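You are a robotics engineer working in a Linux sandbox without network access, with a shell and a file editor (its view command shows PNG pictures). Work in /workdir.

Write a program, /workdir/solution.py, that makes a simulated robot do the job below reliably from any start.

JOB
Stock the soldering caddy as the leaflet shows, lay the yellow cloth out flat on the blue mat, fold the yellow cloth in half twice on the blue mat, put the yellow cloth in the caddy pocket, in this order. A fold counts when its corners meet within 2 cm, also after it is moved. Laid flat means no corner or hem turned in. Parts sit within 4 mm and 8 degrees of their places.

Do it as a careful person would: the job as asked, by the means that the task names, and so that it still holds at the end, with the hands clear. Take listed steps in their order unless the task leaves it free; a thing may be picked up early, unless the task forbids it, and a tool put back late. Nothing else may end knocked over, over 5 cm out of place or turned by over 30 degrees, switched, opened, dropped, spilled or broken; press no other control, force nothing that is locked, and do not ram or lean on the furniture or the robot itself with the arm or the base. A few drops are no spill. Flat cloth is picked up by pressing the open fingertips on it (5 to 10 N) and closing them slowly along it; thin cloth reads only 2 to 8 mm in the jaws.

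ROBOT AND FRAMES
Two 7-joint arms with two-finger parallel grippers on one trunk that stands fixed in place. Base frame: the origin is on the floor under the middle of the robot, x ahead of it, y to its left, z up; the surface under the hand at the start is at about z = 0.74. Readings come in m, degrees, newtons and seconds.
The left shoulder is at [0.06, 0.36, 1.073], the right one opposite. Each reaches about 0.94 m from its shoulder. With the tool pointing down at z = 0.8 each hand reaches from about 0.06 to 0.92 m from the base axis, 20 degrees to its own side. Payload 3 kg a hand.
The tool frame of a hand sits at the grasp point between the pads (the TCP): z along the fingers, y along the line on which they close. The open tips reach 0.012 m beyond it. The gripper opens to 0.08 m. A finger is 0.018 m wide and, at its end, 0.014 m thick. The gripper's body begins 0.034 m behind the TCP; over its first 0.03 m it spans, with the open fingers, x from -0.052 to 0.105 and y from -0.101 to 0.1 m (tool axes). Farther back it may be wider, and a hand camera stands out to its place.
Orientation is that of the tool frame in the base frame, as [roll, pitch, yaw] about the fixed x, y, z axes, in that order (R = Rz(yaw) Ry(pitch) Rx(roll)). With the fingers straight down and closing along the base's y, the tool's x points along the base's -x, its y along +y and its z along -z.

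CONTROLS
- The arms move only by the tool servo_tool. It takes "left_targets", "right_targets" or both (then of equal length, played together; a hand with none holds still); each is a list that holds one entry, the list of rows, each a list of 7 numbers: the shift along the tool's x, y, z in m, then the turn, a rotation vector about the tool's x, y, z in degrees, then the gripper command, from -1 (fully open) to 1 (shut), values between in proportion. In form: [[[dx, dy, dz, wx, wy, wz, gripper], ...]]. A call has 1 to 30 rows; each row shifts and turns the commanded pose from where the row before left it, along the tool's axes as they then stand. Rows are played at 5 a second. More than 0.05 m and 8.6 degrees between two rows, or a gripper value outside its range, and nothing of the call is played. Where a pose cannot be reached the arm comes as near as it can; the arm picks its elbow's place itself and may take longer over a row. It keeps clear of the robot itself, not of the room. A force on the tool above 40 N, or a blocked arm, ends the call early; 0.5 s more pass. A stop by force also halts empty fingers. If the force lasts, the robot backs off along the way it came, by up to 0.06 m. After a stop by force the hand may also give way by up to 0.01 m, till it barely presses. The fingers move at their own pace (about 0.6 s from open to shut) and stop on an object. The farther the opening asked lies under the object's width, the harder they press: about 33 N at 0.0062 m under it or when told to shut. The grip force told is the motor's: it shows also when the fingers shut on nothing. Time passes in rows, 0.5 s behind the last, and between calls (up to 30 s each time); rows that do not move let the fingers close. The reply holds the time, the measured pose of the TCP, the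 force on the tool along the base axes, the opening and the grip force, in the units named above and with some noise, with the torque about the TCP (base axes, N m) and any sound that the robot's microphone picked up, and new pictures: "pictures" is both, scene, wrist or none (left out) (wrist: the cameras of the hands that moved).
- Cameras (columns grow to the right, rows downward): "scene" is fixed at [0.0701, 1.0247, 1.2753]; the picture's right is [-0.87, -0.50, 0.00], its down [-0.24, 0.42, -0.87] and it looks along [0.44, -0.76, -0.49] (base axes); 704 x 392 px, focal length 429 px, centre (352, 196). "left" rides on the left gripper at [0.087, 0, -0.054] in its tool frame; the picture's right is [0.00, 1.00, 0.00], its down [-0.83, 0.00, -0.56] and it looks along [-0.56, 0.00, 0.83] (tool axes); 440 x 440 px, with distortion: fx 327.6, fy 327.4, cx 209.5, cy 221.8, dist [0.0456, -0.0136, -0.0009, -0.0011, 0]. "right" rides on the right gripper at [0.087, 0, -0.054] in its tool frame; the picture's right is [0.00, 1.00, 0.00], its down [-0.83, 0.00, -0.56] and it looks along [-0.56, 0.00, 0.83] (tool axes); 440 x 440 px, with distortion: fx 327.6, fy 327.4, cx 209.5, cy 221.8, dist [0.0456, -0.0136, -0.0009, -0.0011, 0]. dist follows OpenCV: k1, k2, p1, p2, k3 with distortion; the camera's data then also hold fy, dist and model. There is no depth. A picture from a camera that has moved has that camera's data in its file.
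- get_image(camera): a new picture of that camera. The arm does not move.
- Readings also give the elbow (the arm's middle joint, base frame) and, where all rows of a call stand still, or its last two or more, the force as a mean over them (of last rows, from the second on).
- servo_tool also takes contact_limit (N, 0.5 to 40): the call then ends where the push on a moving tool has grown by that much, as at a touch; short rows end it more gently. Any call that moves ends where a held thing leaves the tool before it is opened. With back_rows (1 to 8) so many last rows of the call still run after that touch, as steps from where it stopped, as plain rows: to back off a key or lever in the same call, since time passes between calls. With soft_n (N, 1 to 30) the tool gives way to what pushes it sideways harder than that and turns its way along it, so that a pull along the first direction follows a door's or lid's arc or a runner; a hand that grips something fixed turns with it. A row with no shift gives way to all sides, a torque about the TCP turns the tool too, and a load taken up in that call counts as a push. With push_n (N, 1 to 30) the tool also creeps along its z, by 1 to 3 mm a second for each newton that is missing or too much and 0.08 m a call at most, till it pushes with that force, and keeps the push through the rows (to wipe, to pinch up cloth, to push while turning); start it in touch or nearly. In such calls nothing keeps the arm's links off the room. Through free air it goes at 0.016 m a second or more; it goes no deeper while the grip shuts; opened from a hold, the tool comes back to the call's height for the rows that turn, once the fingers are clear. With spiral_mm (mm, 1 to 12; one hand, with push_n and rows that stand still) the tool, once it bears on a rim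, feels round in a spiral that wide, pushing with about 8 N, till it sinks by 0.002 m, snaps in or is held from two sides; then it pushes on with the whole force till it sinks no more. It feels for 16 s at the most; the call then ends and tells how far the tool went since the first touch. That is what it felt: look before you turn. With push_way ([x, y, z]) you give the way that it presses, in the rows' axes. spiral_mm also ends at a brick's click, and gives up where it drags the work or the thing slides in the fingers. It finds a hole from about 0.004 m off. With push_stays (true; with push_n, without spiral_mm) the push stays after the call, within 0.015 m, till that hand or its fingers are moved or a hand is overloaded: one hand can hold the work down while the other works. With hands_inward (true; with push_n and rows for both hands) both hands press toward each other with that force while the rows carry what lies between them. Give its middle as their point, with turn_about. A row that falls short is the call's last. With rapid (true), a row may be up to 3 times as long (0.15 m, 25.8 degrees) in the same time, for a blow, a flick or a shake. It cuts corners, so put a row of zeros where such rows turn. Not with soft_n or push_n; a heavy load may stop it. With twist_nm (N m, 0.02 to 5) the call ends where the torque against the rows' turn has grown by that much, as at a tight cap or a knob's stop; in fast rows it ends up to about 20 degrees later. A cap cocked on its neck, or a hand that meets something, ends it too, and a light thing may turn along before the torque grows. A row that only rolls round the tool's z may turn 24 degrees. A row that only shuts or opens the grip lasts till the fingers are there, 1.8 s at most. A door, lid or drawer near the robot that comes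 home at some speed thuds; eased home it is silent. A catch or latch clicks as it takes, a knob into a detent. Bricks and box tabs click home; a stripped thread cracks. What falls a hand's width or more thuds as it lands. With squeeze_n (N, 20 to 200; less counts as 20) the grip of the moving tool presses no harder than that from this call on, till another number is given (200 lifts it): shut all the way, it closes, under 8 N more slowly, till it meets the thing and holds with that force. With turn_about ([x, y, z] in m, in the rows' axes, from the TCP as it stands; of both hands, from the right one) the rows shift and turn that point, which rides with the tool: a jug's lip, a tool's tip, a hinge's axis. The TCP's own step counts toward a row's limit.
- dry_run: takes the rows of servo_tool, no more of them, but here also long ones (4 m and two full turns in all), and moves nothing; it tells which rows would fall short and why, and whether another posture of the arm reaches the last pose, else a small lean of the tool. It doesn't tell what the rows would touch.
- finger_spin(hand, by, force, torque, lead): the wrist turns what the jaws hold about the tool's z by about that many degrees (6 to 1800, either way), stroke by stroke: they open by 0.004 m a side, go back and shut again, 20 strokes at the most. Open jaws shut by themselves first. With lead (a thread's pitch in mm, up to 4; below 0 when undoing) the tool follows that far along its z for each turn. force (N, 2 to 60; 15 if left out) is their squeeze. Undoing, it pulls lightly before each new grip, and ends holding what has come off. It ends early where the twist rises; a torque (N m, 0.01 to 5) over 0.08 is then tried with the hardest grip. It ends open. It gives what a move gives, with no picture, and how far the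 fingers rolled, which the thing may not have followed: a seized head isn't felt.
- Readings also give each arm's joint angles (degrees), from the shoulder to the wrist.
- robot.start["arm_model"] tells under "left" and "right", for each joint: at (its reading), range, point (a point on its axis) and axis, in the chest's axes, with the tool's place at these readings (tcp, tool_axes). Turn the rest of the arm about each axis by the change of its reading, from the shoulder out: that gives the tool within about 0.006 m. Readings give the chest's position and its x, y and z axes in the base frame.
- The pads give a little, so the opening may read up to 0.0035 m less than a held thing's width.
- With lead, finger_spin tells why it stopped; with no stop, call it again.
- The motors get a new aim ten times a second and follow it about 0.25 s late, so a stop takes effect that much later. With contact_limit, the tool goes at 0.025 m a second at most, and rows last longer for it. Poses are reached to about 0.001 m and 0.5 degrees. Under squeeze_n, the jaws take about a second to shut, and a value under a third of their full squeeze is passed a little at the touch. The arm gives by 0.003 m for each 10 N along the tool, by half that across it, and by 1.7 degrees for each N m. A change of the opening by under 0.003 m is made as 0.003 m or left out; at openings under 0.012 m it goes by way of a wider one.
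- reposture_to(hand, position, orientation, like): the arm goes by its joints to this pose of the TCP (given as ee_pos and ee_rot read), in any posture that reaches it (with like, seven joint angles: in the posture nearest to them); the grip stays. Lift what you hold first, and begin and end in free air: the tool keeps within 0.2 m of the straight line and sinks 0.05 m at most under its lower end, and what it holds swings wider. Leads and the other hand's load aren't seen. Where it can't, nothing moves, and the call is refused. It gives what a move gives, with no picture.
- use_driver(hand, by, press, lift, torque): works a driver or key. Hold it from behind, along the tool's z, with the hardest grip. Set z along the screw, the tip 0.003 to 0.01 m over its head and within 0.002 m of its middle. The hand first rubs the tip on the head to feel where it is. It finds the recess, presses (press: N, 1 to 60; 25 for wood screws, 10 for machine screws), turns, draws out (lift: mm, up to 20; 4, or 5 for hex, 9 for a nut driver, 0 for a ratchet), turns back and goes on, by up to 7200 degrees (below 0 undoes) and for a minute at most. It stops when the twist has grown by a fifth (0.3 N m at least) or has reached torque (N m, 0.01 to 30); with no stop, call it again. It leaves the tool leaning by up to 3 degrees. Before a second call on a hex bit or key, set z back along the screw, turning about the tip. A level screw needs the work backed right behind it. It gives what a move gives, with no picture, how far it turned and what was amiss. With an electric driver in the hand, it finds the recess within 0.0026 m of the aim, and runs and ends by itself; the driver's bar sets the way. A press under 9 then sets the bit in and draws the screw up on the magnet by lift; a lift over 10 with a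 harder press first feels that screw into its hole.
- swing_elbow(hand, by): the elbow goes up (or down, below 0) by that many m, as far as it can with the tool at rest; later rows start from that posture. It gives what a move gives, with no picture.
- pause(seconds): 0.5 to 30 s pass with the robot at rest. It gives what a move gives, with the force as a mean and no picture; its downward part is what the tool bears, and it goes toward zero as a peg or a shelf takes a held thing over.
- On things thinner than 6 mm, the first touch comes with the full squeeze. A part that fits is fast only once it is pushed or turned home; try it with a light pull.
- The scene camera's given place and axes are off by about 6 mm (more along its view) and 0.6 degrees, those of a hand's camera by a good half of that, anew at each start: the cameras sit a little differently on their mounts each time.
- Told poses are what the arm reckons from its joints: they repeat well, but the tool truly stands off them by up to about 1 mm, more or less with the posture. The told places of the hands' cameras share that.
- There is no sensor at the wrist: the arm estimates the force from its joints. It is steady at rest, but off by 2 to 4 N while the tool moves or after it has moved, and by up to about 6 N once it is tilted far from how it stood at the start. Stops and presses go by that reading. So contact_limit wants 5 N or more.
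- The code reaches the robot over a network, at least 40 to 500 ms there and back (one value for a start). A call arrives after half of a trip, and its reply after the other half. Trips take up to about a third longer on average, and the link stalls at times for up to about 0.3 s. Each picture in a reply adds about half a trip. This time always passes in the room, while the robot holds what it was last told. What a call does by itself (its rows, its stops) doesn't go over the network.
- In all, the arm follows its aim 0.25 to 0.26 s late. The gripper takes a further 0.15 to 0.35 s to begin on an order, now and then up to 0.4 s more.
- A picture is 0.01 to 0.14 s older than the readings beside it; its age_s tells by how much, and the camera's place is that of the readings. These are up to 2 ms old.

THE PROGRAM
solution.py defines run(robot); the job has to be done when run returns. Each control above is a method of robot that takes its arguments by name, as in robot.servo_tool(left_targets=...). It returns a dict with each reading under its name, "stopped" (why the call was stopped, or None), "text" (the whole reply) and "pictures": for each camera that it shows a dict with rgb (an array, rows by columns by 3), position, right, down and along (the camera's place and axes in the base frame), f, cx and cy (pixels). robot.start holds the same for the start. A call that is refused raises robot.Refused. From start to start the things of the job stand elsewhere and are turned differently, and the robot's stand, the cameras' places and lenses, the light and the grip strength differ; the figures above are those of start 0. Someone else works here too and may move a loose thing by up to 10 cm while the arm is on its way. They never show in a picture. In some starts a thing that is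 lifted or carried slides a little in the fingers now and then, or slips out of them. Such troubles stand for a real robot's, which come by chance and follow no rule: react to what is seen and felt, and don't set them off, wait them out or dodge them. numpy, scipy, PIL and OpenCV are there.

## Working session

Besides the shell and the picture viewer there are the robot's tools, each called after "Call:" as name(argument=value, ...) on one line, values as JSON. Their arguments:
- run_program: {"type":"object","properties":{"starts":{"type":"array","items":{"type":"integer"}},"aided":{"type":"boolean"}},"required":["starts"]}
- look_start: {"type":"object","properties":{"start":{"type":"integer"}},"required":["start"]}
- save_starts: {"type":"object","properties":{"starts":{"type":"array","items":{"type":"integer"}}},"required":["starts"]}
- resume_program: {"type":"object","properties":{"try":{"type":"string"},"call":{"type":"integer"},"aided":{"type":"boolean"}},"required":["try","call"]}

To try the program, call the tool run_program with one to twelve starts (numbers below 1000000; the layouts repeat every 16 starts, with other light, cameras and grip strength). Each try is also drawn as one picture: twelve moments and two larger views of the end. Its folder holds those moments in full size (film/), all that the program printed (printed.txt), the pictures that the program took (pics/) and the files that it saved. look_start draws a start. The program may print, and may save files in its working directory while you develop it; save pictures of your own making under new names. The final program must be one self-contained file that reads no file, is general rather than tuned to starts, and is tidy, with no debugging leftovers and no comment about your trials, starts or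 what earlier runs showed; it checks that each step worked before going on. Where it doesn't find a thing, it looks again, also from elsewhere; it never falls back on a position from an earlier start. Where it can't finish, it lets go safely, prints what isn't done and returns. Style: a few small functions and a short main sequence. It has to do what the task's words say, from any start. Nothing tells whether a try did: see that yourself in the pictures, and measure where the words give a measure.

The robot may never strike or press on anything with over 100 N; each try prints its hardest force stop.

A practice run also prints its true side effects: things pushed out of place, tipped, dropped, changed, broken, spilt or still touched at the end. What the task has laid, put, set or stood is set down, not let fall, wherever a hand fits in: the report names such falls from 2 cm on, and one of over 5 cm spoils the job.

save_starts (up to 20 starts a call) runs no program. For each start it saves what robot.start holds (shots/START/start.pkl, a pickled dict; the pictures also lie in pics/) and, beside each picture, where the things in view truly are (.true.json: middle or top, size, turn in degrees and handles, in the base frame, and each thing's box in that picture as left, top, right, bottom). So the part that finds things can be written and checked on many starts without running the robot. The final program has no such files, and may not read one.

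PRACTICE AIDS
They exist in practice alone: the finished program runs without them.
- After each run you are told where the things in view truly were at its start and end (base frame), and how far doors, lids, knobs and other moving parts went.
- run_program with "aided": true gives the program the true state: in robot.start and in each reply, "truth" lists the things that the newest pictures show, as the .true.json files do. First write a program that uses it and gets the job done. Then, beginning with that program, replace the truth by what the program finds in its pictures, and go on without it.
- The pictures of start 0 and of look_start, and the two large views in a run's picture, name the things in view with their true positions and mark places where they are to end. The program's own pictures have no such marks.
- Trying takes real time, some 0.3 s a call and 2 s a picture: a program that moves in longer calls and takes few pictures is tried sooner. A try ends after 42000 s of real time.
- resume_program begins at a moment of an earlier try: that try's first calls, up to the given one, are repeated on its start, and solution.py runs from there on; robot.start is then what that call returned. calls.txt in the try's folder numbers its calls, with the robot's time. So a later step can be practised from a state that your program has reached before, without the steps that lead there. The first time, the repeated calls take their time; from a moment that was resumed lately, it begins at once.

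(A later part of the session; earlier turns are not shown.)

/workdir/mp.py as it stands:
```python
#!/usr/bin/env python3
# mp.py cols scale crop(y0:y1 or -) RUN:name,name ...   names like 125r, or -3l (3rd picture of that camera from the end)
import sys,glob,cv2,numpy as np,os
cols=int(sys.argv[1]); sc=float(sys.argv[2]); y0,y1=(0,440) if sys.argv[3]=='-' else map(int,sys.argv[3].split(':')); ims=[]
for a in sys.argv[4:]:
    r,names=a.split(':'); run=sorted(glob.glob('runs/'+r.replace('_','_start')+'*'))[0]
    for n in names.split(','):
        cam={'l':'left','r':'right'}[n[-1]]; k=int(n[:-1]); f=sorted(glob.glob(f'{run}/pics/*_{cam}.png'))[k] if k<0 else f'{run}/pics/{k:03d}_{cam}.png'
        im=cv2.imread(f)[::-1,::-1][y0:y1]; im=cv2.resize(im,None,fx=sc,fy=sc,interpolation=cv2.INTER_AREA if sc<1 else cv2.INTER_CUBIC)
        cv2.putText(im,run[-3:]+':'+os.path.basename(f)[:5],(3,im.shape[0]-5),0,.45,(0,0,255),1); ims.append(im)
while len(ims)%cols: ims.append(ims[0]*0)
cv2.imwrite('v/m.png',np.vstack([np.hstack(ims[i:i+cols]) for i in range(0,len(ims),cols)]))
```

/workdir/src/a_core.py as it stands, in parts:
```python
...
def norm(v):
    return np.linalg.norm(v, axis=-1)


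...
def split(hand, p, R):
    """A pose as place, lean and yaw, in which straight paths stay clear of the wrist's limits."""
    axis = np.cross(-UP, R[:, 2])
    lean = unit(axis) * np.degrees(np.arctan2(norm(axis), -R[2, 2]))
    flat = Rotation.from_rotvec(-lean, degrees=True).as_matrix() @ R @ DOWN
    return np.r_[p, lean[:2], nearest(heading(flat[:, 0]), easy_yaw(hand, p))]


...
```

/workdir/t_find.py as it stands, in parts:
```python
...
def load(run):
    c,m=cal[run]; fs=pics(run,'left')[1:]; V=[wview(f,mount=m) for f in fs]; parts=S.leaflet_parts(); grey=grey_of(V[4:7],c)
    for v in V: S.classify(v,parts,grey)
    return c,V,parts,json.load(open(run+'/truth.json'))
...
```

View /workdir/v/m.png

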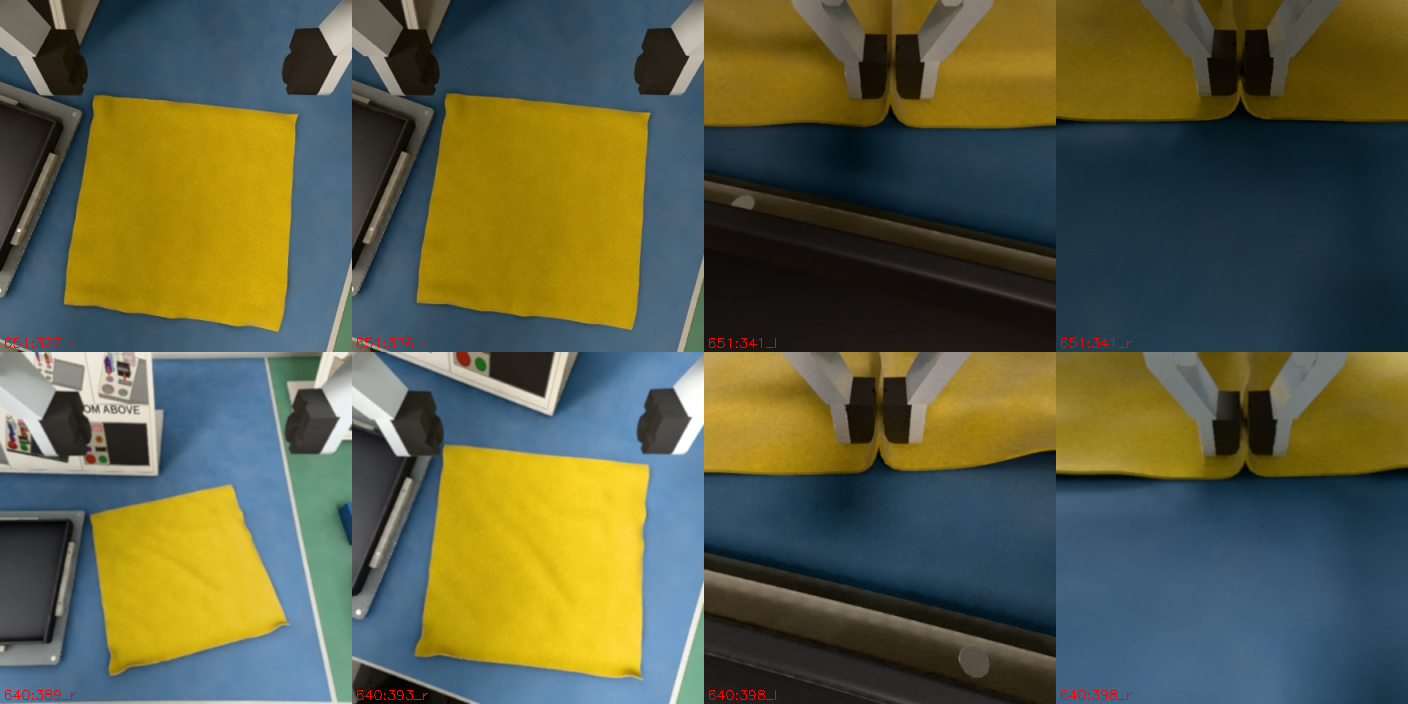

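```bash
cd /workdir && cat t_at.py; grep -n "pinched Pinch 4\|PINCH FAILED\|REGRIP\|TWICE\|stack" runs/039_start651/log.txt | cut -c1-260; ls runs/039_start651/pics | grep png | tail -60 | tr '\n' ' '; head -c 600 runs/039_start651/pics/$(ls runs/039_start651/pics | grep json | tail -1)
```

```text
# picture numbers near log lines: t_at.py RUN START pattern -> call numbers
import sys,re
r='runs/%s_start%s/'%(sys.argv[1],sys.argv[2]); C=[(float(l.split()[1]),int(l.split()[0])) for l in open(r+'calls.txt') if re.match(r' *\d+ +[\d.]+ s',l)]
print(*[min(C,key=lambda c:abs(c[0]-float(re.search(r' t ([\d.]+)',l)[1])))[1] for l in open(r+'log.txt') if re.search(sys.argv[3],l)])
200:TWICE gaps [6, 11, 16, 16, 16, 18] xy [[631, -108], [626, -99], [621, -96], [615, -110]] z [9, 4, 5, 1] top 25 open 0.26
202:  stack margins [0.232, 0.13, 0.042, 0.104, 0.072]
203:pinched Pinch 4 stretch [0.23 0.13] t 729.2 real 2991 | l [0.5388, -0.183, 0.7556] F [4.8, -0.8, 3.6] w 0.0036 | r [0.6144, -0.2743, 0.763] F [-1.0, 0.0, 2.8] w 0.003
204:  PINCH FAILED
206:TWICE gaps [6, 9, 12, 18, 18, 18] xy [[630, -104], [628, -98], [623, -95], [615, -110]] z [10, 4, 6, 1] top 23 open 0.25
208:  stack margins [0.232, 0.141, 0.044, 0.104, 0.072]
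209:pinched Pinch 4 stretch [0.23 0.14] t 755.9 real 3097 | l [0.5454, -0.1746, 0.7552] F [-1.3, 0.6, 5.3] w 0.0039 | r [0.6246, -0.2669, 0.7637] F [-1.1, -0.2, 2.2] w 0.003
210:  PINCH FAILED
227:  REGRIP right
272:TWICE gaps [16, 25, 31, 33, 33, 50] xy [[617, -108], [637, -120], [601, -90], [630, -99]] z [1, 25, 7, 1] top 39 open 0.27
277:  REGRIP right
279:  PINCH FAILED
434_right.png 438_right.png 444_left.png 444_right.png 445_left.png 445_right.png 447_left.png 447_right.png 449_left.png 449_right.png 456_right.png 461_left.png 461_right.png 462_left.png 462_right.png 464_left.png 464_right.png 466_left.png 466_right.png 470_right.png 474_right.png 488_right.png 493_left.png 493_right.png 494_left.png 494_right.png 496_left.png 496_right.png 497_left.png 497_right.png 498_left.png 498_right.png 503_right.png 509_left.png 512_left.png 512_right.png 513_left.png 513_right.png 515_left.png 515_right.png 516_left.png 516_right.png 517_left.png 517_right.png 522_right.png 526_right.png 530_right.png 533_right.png 538_right.png 542_right.png 545_right.png 549_right.png 555_left.png 555_right.png 556_left.png 556_right.png 558_left.png 558_right.png 560_left.png 560_right.png {"position": [0.4027, -0.4628, 0.8607], "right": [-0.9104, 0.4138, 0.0003], "down": [0.3411, 0.7503, 0.5663], "along": [0.2342, 0.5156, -0.8242], "f": 327.6, "cx": 209.5, "cy": 221.8, "fy": 327.4, "dist": [0.0456, -0.0136, -0.0009, -0.0011, 0], "model": "radial", "age_s": 0.047}
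```

```bash
cd /workdir && cat > t_pic.py <<'E'
# t_pic.py RUN START pattern -> picture numbers whose camera lies nearest to the logged hand places
import sys,re,glob,json,numpy as np
r='runs/%s_start%s/'%(sys.argv[1],sys.argv[2])
P=[(f.split('/')[-1][:-5],json.load(open(f))) for f in sorted(glob.glob(r+'pics/*.json')) if 'true' not in f]
for l in open(r+'log.txt'):
    if re.search(sys.argv[3],l):
        out=[]
        for h,p in re.findall(r'\| ([lr]) (\[[^\]]*\])',l):
            p=np.array(eval(p)); best=[]
            for n,j in P:
                if n[4]==h and 'position' in j:
                    rt,dn,al=(np.array(j[k]) for k in('right','down','along')); x=-.83*dn-.56*al; z=-.56*dn+.83*al
                    best.append((np.linalg.norm(np.array(j['position'])-.087*x+.054*z-p),n))
            out.append(min(best)[1][:5].replace('_',''))
        print(l[:40].strip(),*out)
E
python3 t_pic.py 039 651 "pinched Pinch 4"; python3 t_pic.py 039 640 "pinched Pinch 4"; python3 t_pic.py 039 641 "pinched Pinch 4";  python3 t_pic.py 039 650 "pinched Pinch 4"; grep -h "pinched Pinch 4" runs/03[789]*/log.txt | cut -c1-200
```

```text
pinched Pinch 4 stretch [0.23 0.13] t 72 377l 377r
pinched Pinch 4 stretch [0.23 0.14] t 75 387l 387r
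pinched Pinch 4 stretch [0.28 0.11] t 87 432l 435r
pinched Pinch 4 stretch [0.28 0.11] t 89 446l 446r
pinched Pinch 4 stretch [0.2  0.12] t 82 416l 416r
pinched Pinch 4 stretch [0.2  0.12] t 12 606l 606r
pinched Pinch 4 stretch [0.29 0.07] t 77 398l 398r
pinched Pinch 4 stretch [0.28 0.08] t 81 411l 411r
pinched Pinch 4 stretch [0.25 0.12] t 455.8 real 381 | l [0.5351, -0.2095, 0.7564] F [-2.8, -1.6, 6.3] w 0.0036 | r [0.6042, -0.288, 0.7601] F [-0.2, -2.4, 3.7] w 0.0036
pinched Pinch 4 stretch [0.25 0.13] t 427.4 real 2020 | l [0.5394, -0.208, 0.7558] F [-3.1, -0.5, 3.8] w 0.0024 | r [0.6103, -0.2838, 0.7613] F [-0.8, 0.8, 5.8] w 0.002
pinched Pinch 4 stretch [0.2  0.08] t 437.6 real 1863 | l [0.5098, -0.1716, 0.7596] F [-4.0, -3.5, 6.4] w 0.0064 | r [0.5772, -0.2712, 0.7599] F [-0.4, 0.1, 7.4] w 0.004
pinched Pinch 4 stretch [0.3  0.05] t 439.1 real 1853 | l [0.474, -0.3138, 0.759] F [-0.9, -2.7, 7.8] w 0.0062 | r [0.5318, -0.4162, 0.7587] F [1.5, -0.1, 4.7] w 0.0036
pinched Pinch 4 stretch [0.24 0.13] t 626.8 real 2696 | l [0.5396, -0.1887, 0.7579] F [-3.5, -0.4, 8.5] w 0.0064 | r [0.6103, -0.2662, 0.7607] F [2.8, -4.5, 9.4] w 0.0048
pinched Pinch 4 stretch [0.28 0.11] t 870.0 real 4092 | l [0.5426, -0.251, 0.7572] F [1.6, -0.5, 5.9] w 0.0038 | r [0.6051, -0.3546, 0.7658] F [0.1, -3.1, 2.2] w 0.0
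pinched Pinch 4 stretch [0.28 0.11] t 896.1 real 4179 | l [0.5472, -0.244, 0.7558] F [-2.6, -0.3, 3.3] w 0.0068 | r [0.6063, -0.3494, 0.7654] F [-2.9, -2.1, 4.4] w 0.0024
pinched Pinch 4 stretch [0.2  0.12] t 820.9 real 3292 | l [0.5256, -0.1489, 0.7587] F [-2.6, -6.8, 6.3] w 0.0063 | r [0.6038, -0.2342, 0.7572] F [-2.2, -2.1, 1.6] w 0.0038
pinched Pinch 4 stretch [0.2  0.12] t 1279.7 real 5606 | l [0.5362, -0.1476, 0.7602] F [-3.3, -5.5, 11.0] w 0.0086 | r [0.6116, -0.2376, 0.7583] F [1.1, 0.3, 7.1] w 0.0061
pinched Pinch 4 stretch [0.16 0.13] t 903.6 real 3611 | l [0.5505, -0.0806, 0.7556] F [-3.3, -1.7, 2.4] w 0.0086 | r [0.6155, -0.1815, 0.7613] F [-0.7, -1.3, 0.9] w 0.0076
pinched Pinch 4 stretch [0.27 0.05] t 1353.3 real 6049 | l [0.4754, -0.2721, 0.7558] F [-2.7, 1.3, 4.7] w 0.0043 | r [0.5403, -0.3766, 0.7592] F [0.7, -0.9, 7.5] w 0.0073
pinched Pinch 4 stretch [0.29 0.07] t 779.0 real 2836 | l [0.5016, -0.2819, 0.7571] F [-2.2, -1.6, 5.1] w 0.0031 | r [0.5613, -0.3817, 0.7621] F [1.0, -1.0, 5.2] w 0.0047
pinched Pinch 4 stretch [0.28 0.08] t 810.7 real 2949 | l [0.5049, -0.275, 0.7551] F [-4.3, -0.3, 3.5] w 0.0034 | r [0.5664, -0.3747, 0.7582] F [0.0, 0.0, 3.6] w 0.0034
pinched Pinch 4 stretch [0.23 0.13] t 729.2 real 2991 | l [0.5388, -0.183, 0.7556] F [4.8, -0.8, 3.6] w 0.0036 | r [0.6144, -0.2743, 0.763] F [-1.0, 0.0, 2.8] w 0.003
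pinched Pinch 4 stretch [0.23 0.14] t 755.9 real 3097 | l [0.5454, -0.1746, 0.7552] F [-1.3, 0.6, 5.3] w 0.0039 | r [0.6246, -0.2669, 0.7637] F [-1.1, -0.2, 2.2] w 0.003
pinched Pinch 4 stretch [0.26 0.06] t 1012.8 real 3432 | l [0.477, -0.2706, 0.7559] F [-2.6, -2.6, 5.4] w 0.0065 | r [0.5414, -0.3696, 0.7627] F [0.4, -2.2, 1.5] w 0.0032
pinched Pinch 4 stretch [0.26 0.07] t 1042.9 real 3543 | l [0.487, -0.2645, 0.7564] F [0.4, 2.4, 6.2] w 0.0036 | r [0.5531, -0.365, 0.7636] F [-0.5, -1.8, 0.3] w 0.0029
pinched Pinch 4 stretch [0.29 0.1 ] t 1228.9 real 4174 | l [0.53, -0.2731, 0.758] F [0.6, -4.3, 6.4] w 0.0037 | r [0.5928, -0.3717, 0.7575] F [3.2, -1.6, 5.6] w 0.0041
pinched Pinch 4 stretch [0.29 0.1 ] t 1545.2 real 5925 | l [0.532, -0.2682, 0.7561] F [-1.9, 1.1, 3.1] w 0.0019 | r [0.5913, -0.3705, 0.7571] F [-1.6, -1.7, 3.0] w 0.0081
pinched Pinch 4 stretch [0.29 0.11] t 1573.6 real 6041 | l [0.5385, -0.2637, 0.7562] F [-1.5, -0.5, 4.0] w 0.0078 | r [0.5987, -0.3686, 0.7607] F [-0.4, -2.7, -1.4] w 0.0033
```

```bash
cd /workdir && ls runs/039_start651/pics | grep png | grep "^3[678]" | tr '\n' ' '; ls runs/039_start640/pics | grep png | grep "^4[234]" | tr '\n' ' '; ./mp.py 4 0.8 - 039_651:372r,377l,377r,387r 039_640:427r,432l,432r,446r || true
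```

```text
361_left.png 361_right.png 363_left.png 363_right.png 365_left.png 365_right.png 366_left.png 366_right.png 367_left.png 367_right.png 371_right.png 377_left.png 377_right.png 382_right.png 387_left.png 387_right.png 421_left.png 421_right.png 422_left.png 422_right.png 423_left.png 423_right.png 427_right.png 432_left.png 432_right.png 435_right.png 441_right.png 446_left.png 446_right.png [ WARN:0@0.009] global loadsave.cpp:275 findDecoder imread_('runs/039_start651/pics/372_right.png'): can't open/read file: check file path/integrity
Traceback (most recent call last):
  File "/workdir/./mp.py", line 9, in <module>
    im=cv2.imread(f)[::-1,::-1][y0:y1]; im=cv2.resize(im,None,fx=sc,fy=sc,interpolation=cv2.INTER_AREA if sc<1 else cv2.INTER_CUBIC)
       ~~~~~~~~~~~~~^^^^^^^^^^^
TypeError: 'NoneType' object is not subscriptable
```

View /workdir/v/m.png

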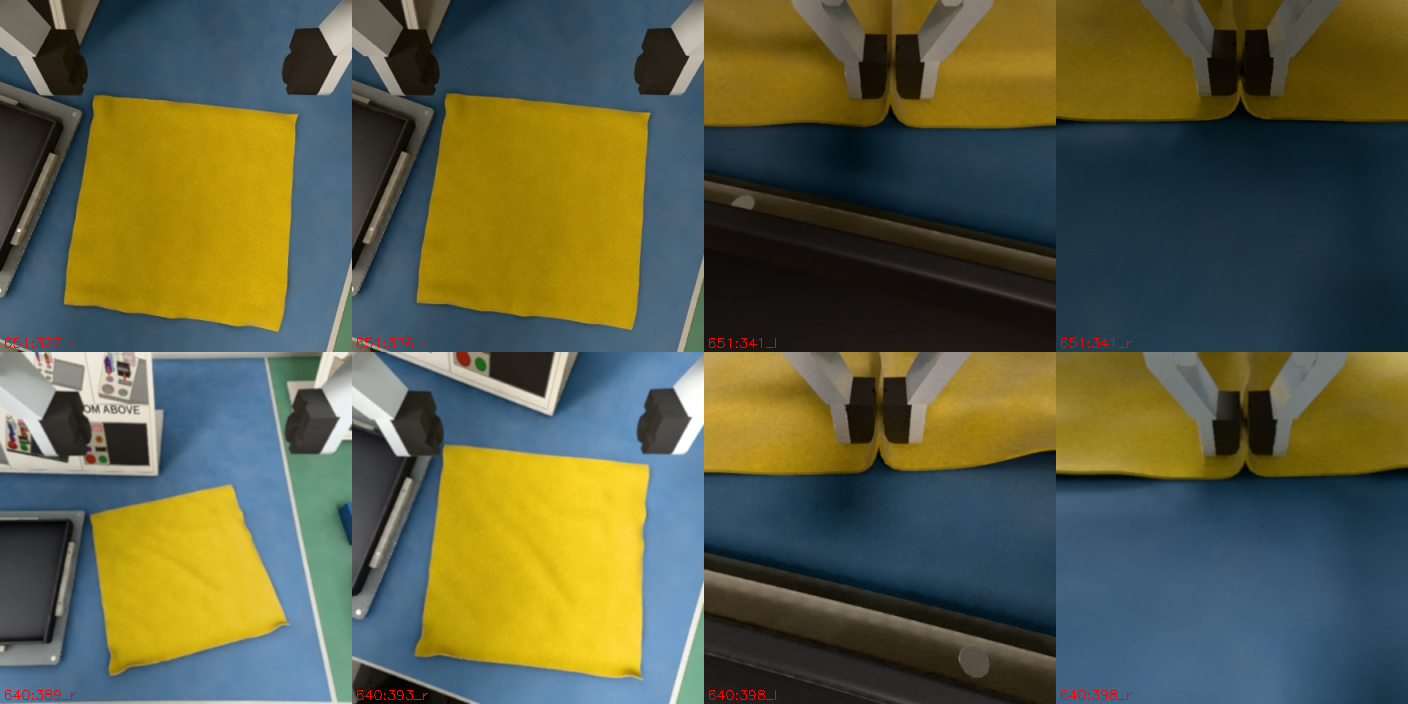

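```bash
cd /workdir && ./mp.py 4 0.8 - 039_651:371r,377l,377r,387r 039_640:427r,432l,432r,446r
```

```text
(no output)
```

View /workdir/v/m.png

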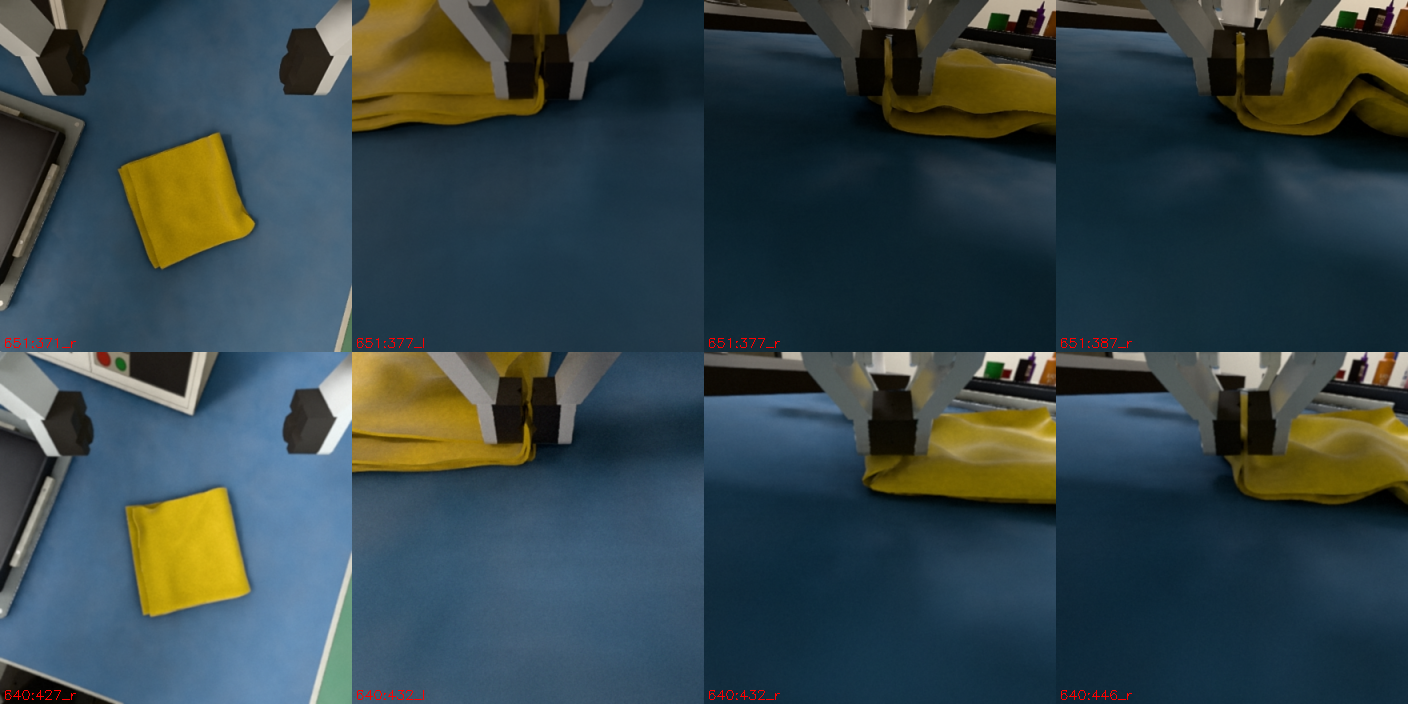

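```bash
cd /workdir && cat t_track.py && python3 t_track.py 039 641 650 651 652 | cut -c1-170 | head -70
```

```text
# each corner through the folds. t_track.py RUN starts..
import sys,re,numpy as np,glob
def P(l):
    return np.c_[np.array(eval(re.search(r' xy (\[\[.*?\]\])',l)[1])),eval(re.search(r' z (\[.*?\])',l)[1])].astype(float)
for s in sys.argv[2:]:
    L=open('runs/%s_start%s/log.txt'%(sys.argv[1],s)).read().split('\n'); flat=None
    for i,l in enumerate(L):
        if l.startswith('close'):
            c=np.array(eval(l[6:l.index(' open')]))
            if float(l.split('open ')[1].split()[0])>.85: flat=(c-[0,0,.74])*1000
        if l.startswith('ONCE'):
            q=flat-flat.mean(0); o=[int(np.argmax(q[:,:2]@d)) for d in ((-1,.8),(.8,1),(1,-.8),(-.8,-1))]; c=P(l)[o]
            print(s,'flat z NL FL FR NR',flat[o,2].round().astype(int).tolist(),end=' ')
            u=c[0,:2]+c[1,:2]-c[2,:2]-c[3,:2]; u/=np.linalg.norm(u); A=np.c_[u,[-u[1],u[0]]]
            print('| once far-near (along,across)',((c[[1,2],:2]-c[[0,3],:2])@A).round().astype(int).tolist(),'z',c[:,2].astype(int).tolist())
        if l.startswith(('TWICE','POCKET','stack gaps','down','carried')):
            c=P(l)[o]; h=0
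            if not l.startswith(('POCKET','down','carried')): h=np.radians(float([k for k in L if k.startswith('  place')][2].split('] ')[1].split()[0]))
            A=np.array([[np.cos(h),-np.sin(h)],[np.sin(h),np.cos(h)]]); q=np.c_[(c[:,:2]-c[:,:2].mean(0))@A,c[:,2]]
            print('    ',l.split()[0],'u,v,z',str(q.round().astype(int).tolist()).replace(', ',','))
641 flat z NL FL FR NR [1, 12, 1, 12] | once far-near (along,across) [[0, -1], [-5, 3]] z [2, 1, 2, 17]
     TWICE u,v,z [[0,3,5],[9,6,2],[9,4,1],[-18,-14,1]]
     stack u,v,z [[2,5,4],[11,5,2],[7,4,1],[-20,-13,1]]
     carried u,v,z [[7,8,55],[7,-5,35],[5,3,33],[-19,-6,52]]
     down u,v,z [[-4,6,17],[14,-5,16],[10,8,15],[-19,-10,15]]
     POCKET u,v,z [[-4,6,17],[14,-4,16],[10,8,15],[-19,-10,15]]
641 flat z NL FL FR NR [15, 4, 10, 13] | once far-near (along,across) [[1, 12], [0, 4]] z [20, 6, 1, 18]
     TWICE u,v,z [[2,-9,24],[6,4,16],[-1,0,12],[-6,5,1]]
     stack u,v,z [[0,-8,24],[6,4,15],[4,-1,10],[-10,6,1]]
     carried u,v,z [[18,-5,54],[2,5,44],[-2,2,44],[-18,-1,43]]
     down u,v,z [[2,-8,39],[6,4,30],[-4,-1,26],[-2,5,15]]
     POCKET u,v,z [[1,-9,39],[6,4,31],[-4,-1,26],[-3,5,15]]
650 flat z NL FL FR NR [14, 1, 1, 12] | once far-near (along,across) [[-5, 0], [-4, 3]] z [14, 6, 1, 13]
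     TWICE u,v,z [[5,-13,8],[3,10,10],[0,13,1],[-8,-9,1]]
     TWICE u,v,z [[0,1,16],[8,3,10],[4,8,1],[-12,-12,1]]
     stack u,v,z [[-1,6,14],[9,3,8],[4,6,1],[-12,-14,1]]
     carried u,v,z [[18,6,67],[9,3,49],[-5,6,47],[-23,-14,43]]
     down u,v,z [[-10,10,29],[4,3,23],[3,3,15],[4,-15,15]]
     POCKET u,v,z [[-10,8,30],[4,2,23],[2,4,15],[4,-14,15]]
651 flat z NL FL FR NR [1, 16, 6, 1] | once far-near (along,across) [[-1, 0], [-7, -1]] z [3, 1, 1, 5]
     TWICE u,v,z [[3,-9,9],[5,1,4],[3,7,5],[-11,0,1]]
     TWICE u,v,z [[3,-6,10],[5,0,4],[4,6,6],[-12,-1,1]]
651 flat z NL FL FR NR [17, 3, 1, 9] | once far-near (along,across) [[4, 14], [-1, 0]] z [19, 3, 5, 12]
     TWICE u,v,z [[2,-22,25],[-6,24,7],[10,-2,1],[-6,0,1]]
652 flat z NL FL FR NR [3, 1, 3, 14] | once far-near (along,across) [[-6, -4], [-9, 0]] z [7, 4, 1, 18]
     TWICE u,v,z [[-2,3,6],[8,6,7],[8,3,1],[-15,-12,1]]
     TWICE u,v,z [[7,4,6],[7,5,4],[4,2,1],[-18,-11,1]]
```

```bash
cd /workdir && ls runs/039_start651/pics | grep png | grep "^3[56]" | tr '\n' ' '; ./mp.py 3 1.15 0:330 039_651:361l,363l,365l,366l,367l,377l,365r,366r,367r
```

```text
352_right.png 358_left.png 361_left.png 361_right.png 363_left.png 363_right.png 365_left.png 365_right.png 366_left.png 366_right.png 367_left.png 367_right.png 
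```

View /workdir/v/m.png

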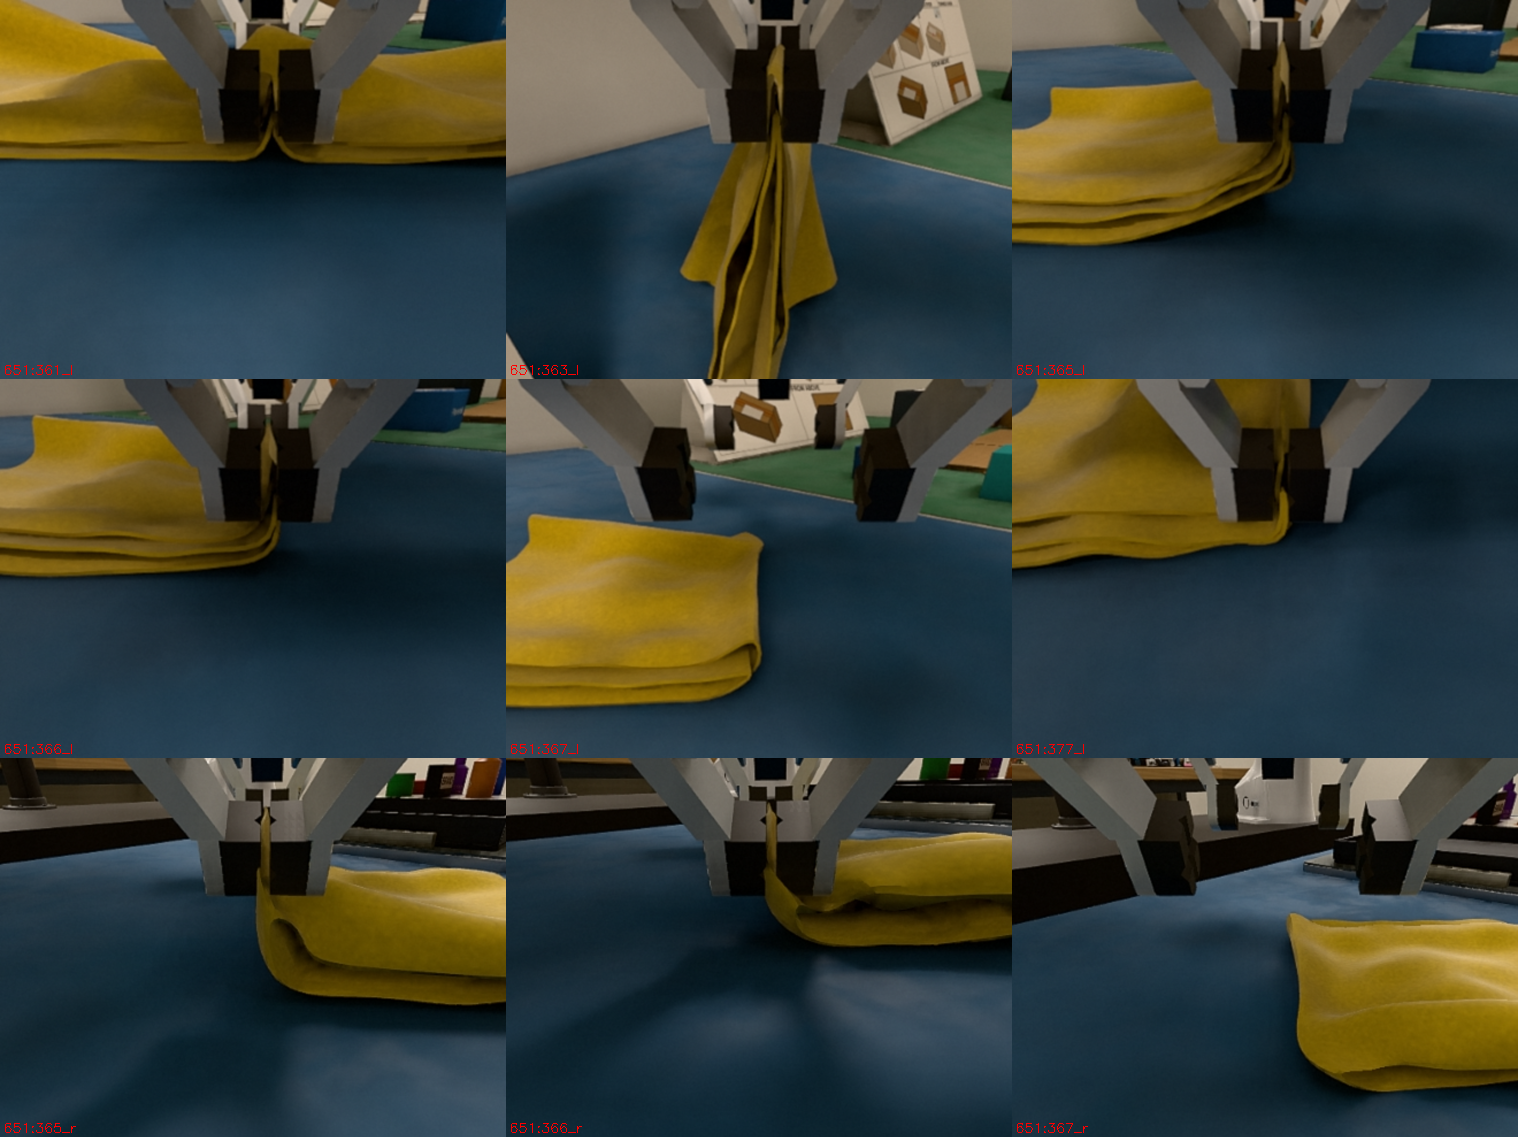

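```bash
cd /workdir && cat src/b_view.py | sed -n 1,116p; cat t_smoke.py; cat t_place.py; grep -h "pocket room" runs/039*/log.txt; grep -h "  place" runs/039_start644/log.txt runs/039_start641/log.txt
```

```text
# ---------------------------------------------------------------- seeing

class View:
    """A hand camera's picture; mount corrects the camera's told place (shift and turn, in its own axes)."""

    def __init__(self, shot, mount, fingers=()):
        self.shot, self.fingers = shot, fingers
        self.rgb = cv2.GaussianBlur(shot["rgb"].astype(np.float32), (0, 0), 0.6)
        self.K = np.array([[shot["f"], 0, shot["cx"]], [0, shot.get("fy", shot["f"]), shot["cy"]], [0, 0, 1]])
        self.dist = np.array(shot.get("dist", np.zeros(5)), float)
        self.aim(mount)

    def aim(self, mount):
        told = np.c_[self.shot["right"], self.shot["down"], self.shot["along"]]
        self.R = (Rotation.from_matrix(told) * Rotation.from_rotvec(mount[3:])).as_matrix()
        self.at = self.shot["position"] + told @ mount[:3]

    def pixels(self, points):
        c = (points - self.at) @ self.R
        x, y = (np.clip(c[..., i] / np.maximum(c[..., 2], 1e-6), -1.5, 1.5) for i in (0, 1))
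        k1, k2, p1, p2, _ = self.dist
        r2 = x * x + y * y
        gain = 1 + r2 * (k1 + k2 * r2)
        u = x * gain + 2 * p1 * x * y + p2 * (r2 + 2 * x * x)
        v = y * gain + p1 * (r2 + 2 * y * y) + 2 * p2 * x * y
        return np.stack([u * self.K[0, 0] + self.K[0, 2], v * self.K[1, 1] + self.K[1, 2]], -1)

    def on_level(self, pixels, z):
        flat = cv2.undistortPoints(np.array(pixels, float).reshape(-1, 1, 2), self.K, self.dist)[:, 0]
        rays = np.c_[flat, np.ones(len(flat))] @ self.R.T
        return self.at + rays * ((z - self.at[2]) / rays[:, 2:])

    def scale(self, point):
        """Pixels a metre at a point."""
        return self.K[0, 0] / max((point - self.at) @ self.R[:, 2], 0.05)

    def covered_by(self, solids, wider=0):
        """The pixels behind convex solids, each given by its corners."""
        mask = np.zeros(self.rgb.shape[:2], np.uint8)
        for corners in solids:
            cv2.fillConvexPoly(mask, cv2.convexHull(np.int32(self.pixels(corners) * 16)), 1, shift=4)
        return cv2.dilate(mask, np.ones((2 * wider + 1,) * 2)) > 0


def camera_at(place, yaw=0.0, pitch=34.0):
    """The tool pose that puts the hand's camera at a place; at the usual pitch it looks straight down."""
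    R = tool(yaw, pitch)
    return place - R @ LENS, R


def sample(image, pixels, outside=0.0):
    """An image's values at an array of pixels."""
    image, places = np.float32(image), np.float32(pixels).reshape(-1, pixels.shape[-2], 2)
    values = cv2.remap(image, places, None, cv2.INTER_LINEAR, borderValue=(outside,) * 3)
    return values.reshape(pixels.shape[:-1] + image.shape[2:])


def blurred(mask, sigma):
    return cv2.GaussianBlur(np.float32(mask), (0, 0), sigma)


def yellow(view):
    r, g, b = view.rgb.transpose(2, 0, 1)
    return (np.minimum(r, g) - b > 0.35 * r + 4) & (g > 0.62 * r) & (r > 0.9 * g)


def blue(view):
    r, g, b = view.rgb.transpose(2, 0, 1)
    return (b > 1.15 * r + 3) & (g > r)


def outline(view, solids):
    """Points round the silhouette of convex solids, with their outward normals in the picture."""
    points, normals = [], []
    for corners in solids:
        pixels = view.pixels(corners)
        hull = cv2.convexHull(np.float32(pixels), returnPoints=False)[:, 0]
        hull = np.r_[hull, hull[0]]
        sides = np.diff(pixels[hull], axis=0)
        along = np.r_[0, np.cumsum(norm(sides))]
        steps = np.linspace(0, along[-1], int(min(along[-1] / 3, 90)) + 3)[1:-1]
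        points.append(np.stack([np.interp(steps, along, c) for c in corners[hull].T], 1))
        sides = sides[np.searchsorted(along, steps) - 1]
        normals.append(sides[:, ::-1] * [1, -1] / norm(sides)[:, None])
    points, normals = np.vstack(points), np.vstack(normals)
    outer = sample(view.covered_by(solids), view.pixels(points) + 2 * normals) < 0.5
    return points[outer], normals[outer]


def edges(view, inside, solids, reach):
    """Where the picture has the solids' outline: its points, their true pixels, the normals and weights."""
    points, normals = outline(view, solids)
    if len(points):
        seen = ~np.isnan(sample(inside, view.pixels(points), np.nan))
        points, normals = points[seen], normals[seen]
    if not len(points):
        return points, normals, normals, np.zeros(0)
    steps, start = np.arange(-reach - 2, reach + 2.1, 0.5), view.pixels(points)
    lines = start[:, None] + normals[:, None] * steps[:, None]
    rgb, inside, steps = sample(view.rgb, lines), sample(inside, lines, np.nan), steps[4:-4]
    gate = np.nan_to_num(np.clip(inside[:, :-8] - inside[:, 8:], 0, 1))
    sharp = norm(rgb[:, 5:-3] - rgb[:, 3:-5]) * gate
    best = steps[np.argmax(sharp * np.exp(-(steps / reach) ** 2 / 2), 1)]
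    peak = (sharp * (abs(steps - best[:, None]) < 1.6)) ** 3 + 1e-9
    shifts = peak @ steps / peak.sum(1)
    return points, start + normals * shifts[:, None], normals, np.clip(peak.max(1) ** (1 / 3) / 15 - 0.15, 0, 1)


def misfit(view, points, pixels, normals, weights):
    return ((view.pixels(points) - pixels) * normals).sum(1) * weights


def best_fit(misfits, x, reach):
    """The numbers (in units of how far they may be off) that leave the least misfit, stray edges aside."""
    soft = max(reach / 5, 0.4)
    return least_squares(lambda x: np.r_[np.arcsinh(np.concatenate(misfits(x)) / soft) * soft, x], x, max_nfev=8, diff_step=None).x
# smoke test of the cloth chain with a synthetic cloth
from fake import *
L=int(sys.argv[1]); S.SAME=L%2
T=start_truth(L); bc=T['caddy board']['centre']; c=(np.array([bc[0],bc[1]+.035,.772]),np.eye(3)); C=np.array(bc[:2])-[.185,.25]
W={'poly':C+[.2,-.2]+np.array([[0,.06],[.07,0],[.02,-.08],[-.06,-.03]]) if L%2 else S.corners_of(C+[.2,-.2],S.toward(40),.15,.15)}
def setc(poly,own): W['poly']=poly; S.TRUTH['yellow cloth']={'own_corners':np.c_[own,[.745]*4].tolist(),'lies_open':1,'top_z':.75}
class F(Fake):
    def get_image(s,camera):
        p=np.array(s.n[camera+'_ee_pos']); R=Ro.from_euler('xyz',s.n[camera+'_ee_rot'],degrees=True).as_matrix()
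        d=dict(position=p+R@S.LENS,right=R@[0,1,0],down=R@[-.829,0,-.559],along=R@[-.559,0,.829],f=327.,cx=215.,cy=220.,rgb=np.zeros((440,440,3),np.uint8)+np.uint8([60,100,140]))
        v=S.View(d,np.zeros(6)); cv2.fillPoly(d['rgb'],[np.int32(v.pixels(np.c_[W['poly'],[.744]*len(W['poly'])])*16)],(220,180,10),shift=4); cv2.fillPoly(d['rgb'],[np.int32(v.pixels(np.array([[C[0]+.41,C[1]+y,.74] for y in (-.12,.3)]+[[C[0]+.7,C[1]+y,.74] for y in (.3,-.12)])))],(220,220,220))
        return {'pictures':{camera:d}}
r=F(L,[]); del r.start['truth']; r.n.pop('truth'); setc(W['poly'],W['poly'])
def mb(rig):
    b=S.Bench(c,S.leaflet_parts(),[rig.view('left')]); b.grey=np.array([90.,90,90])
    fc=S.fit_caddy; S.set_right_camera(rig,b.parts,c); rig.mount['right']*=0; return b
S.meet_bench=mb
def st(rig,b):
    for p in b.parts: p.pose=b.seat(p,90)
S.stock=st; S.T_CLOTH=1500
def wrap(name,after,before=None):
    f=getattr(S,name)
    def g(*a):
        if before: before(*a)
        x=f(*a); after(*a); return x
    setattr(S,name,g)
wrap('sweep',lambda *a: setc(C+[.2,-.2]+np.array([[.1,.14],[.1,-.14],[-.1,-.05],[-.12,.14]]),W['poly']))
wrap('spread',lambda rig,sh,place,*a: setc(*[S.corners_of(*place,.295,.295)]*2))
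def draped(rig,grips,hem,way,drag):
    if grips[-1].layers==1: u=S.across(way); k=S.corners_of(hem+way*.07,u,.295,.145)
    else: k=S.corners_of(hem+way*.07,way,.146,.146)
    setc(k,k)
N=[0]
def pk(rig,t,g,c):
    N[0]+=1; k=S.corners_of(t.bench.pocket,S.toward(2),.147+.03*(N[0]==1),.147); setc(k,k)
wrap('lay_in_pocket',pk)
wrap('fetch_back',lambda *a: setc(C+[.2,-.2]+np.array([[.1,.14],[.1,-.14],[-.1,-.05],[-.12,.14]]),W['poly']))
W['ord']=[0,1,2,3]
wrap('drape',draped)
S.run(r); print(r.calls,r.n['t']); print('\n'.join(l[:170] for l in open('/tmp/off/log.txt').read().split('\n') if 'state' not in l and 'gaps' not in l and 'close' not in l and 'flat?' not in l)[-3000:])
from off import *
import time
S.log=lambda *a: print(a[1].round(3),round(a[2]),(a[3]*1000).round().astype(int).tolist())
ims=[]
for run in sorted(glob.glob('runs/024_*')):
    s=int(run.split('start')[1]); T=start_truth(s); bc=T['caddy board']['centre']; c=(np.array([bc[0],bc[1]+.035,.772]),np.eye(3))
    f=[f for f in pics(run)[1:] if (v:=view(f)).at[2]>1.15 and v.R[2,2]<-.85][0]; v=wview(f)
    b=S.Bench(c,S.leaflet_parts(),[v]); b.grey=np.array([90.,90,90]); b.note(v)
    for p in b.parts: p.pose=b.seat(p,90)
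    t=time.time(); ter=S.Terrain(b,b.solids()); print(s%16,b.corner,'%.1f'%(time.time()-t))
    a=S.best_place(ter,range(0,31,5),S.flat_margins); d=S.best_place(ter,range(30,61,5),S.strip_margins); print('%.1f'%(time.time()-t))
    im=cv2.applyColorMap(np.uint8(np.clip((b.heights(b.solids())-.74)*2500,0,255)),cv2.COLORMAP_JET)
    for cs in (S.corners_of(*a,S.SIDE,S.SIDE),S.corners_of(*d,S.SIDE,S.SIDE/2)): cv2.polylines(im,[np.int32(b.cells(cs)[:,::-1])],True,(255,255,255))
    ims.append(im[::-1,::-1][20:340,230:])
grid(ims,3)
  pocket room [0.01899999938905239, 0.017000000923871994]
  pocket room [0.01899999938905239, 0.01899999938905239]
  pocket room [0.014399999752640724, 0.01899999938905239]
  pocket room [0.012799999676644802, 0.017000000923871994]
  pocket room [0.01600000075995922, 0.017000000923871994]
  pocket room [0.01899999938905239, 0.017000000923871994]
  place [0.29, -0.1] 30.0 [0.011, 0.07, 0.067, 0.174, -0.001, 0.067, 0.327, 0.4, 0.215, -0.001, 0.002, 0.273, 0.201, 0.192, 0.021, 0.178, 0.281, 0.187, 0.218, 0.13, 0.153]
  place [0.245, -0.21] 48.0 [0.036, 0.158, 0.054, 0.054, 0.092, 0.054, 0.206, 0.037, 0.162, 0.098, 0.368, 0.04, 0.128, 0.199, 0.033, 0.109]
  place [0.27, -0.185] 43.0 [0.067, 0.191, 0.043, 0.04, 0.095, 0.043, 0.283, 0.195, 0.069, 0.048, 0.042, 0.216, 0.229, 0.069, 0.096, 0.116]
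  place [0.24, -0.235] 2.0 [0.017, 0.199, 0.044, 0.198, 0.079, 0.044, 0.503, 0.38, 0.234, 0.015, 0.046, 0.249, 0.169, 0.234, 0.099, 0.109, 0.094, 0.205, 0.278, 0.238, 0.2]
  place [0.195, -0.21] 48.0 [0.036, 0.15, 0.108, 0.054, 0.098, 0.071, 0.2, 0.099, 0.198, 0.154, 0.43, 0.034, 0.178, 0.197, 0.056, 0.109]
  place [0.25, -0.18] 40.0 [0.061, 0.192, 0.117, 0.044, 0.107, 0.077, 0.234, 0.107, 0.069, 0.059, 0.065, 0.214, 0.231, 0.069, 0.084, 0.118]
```

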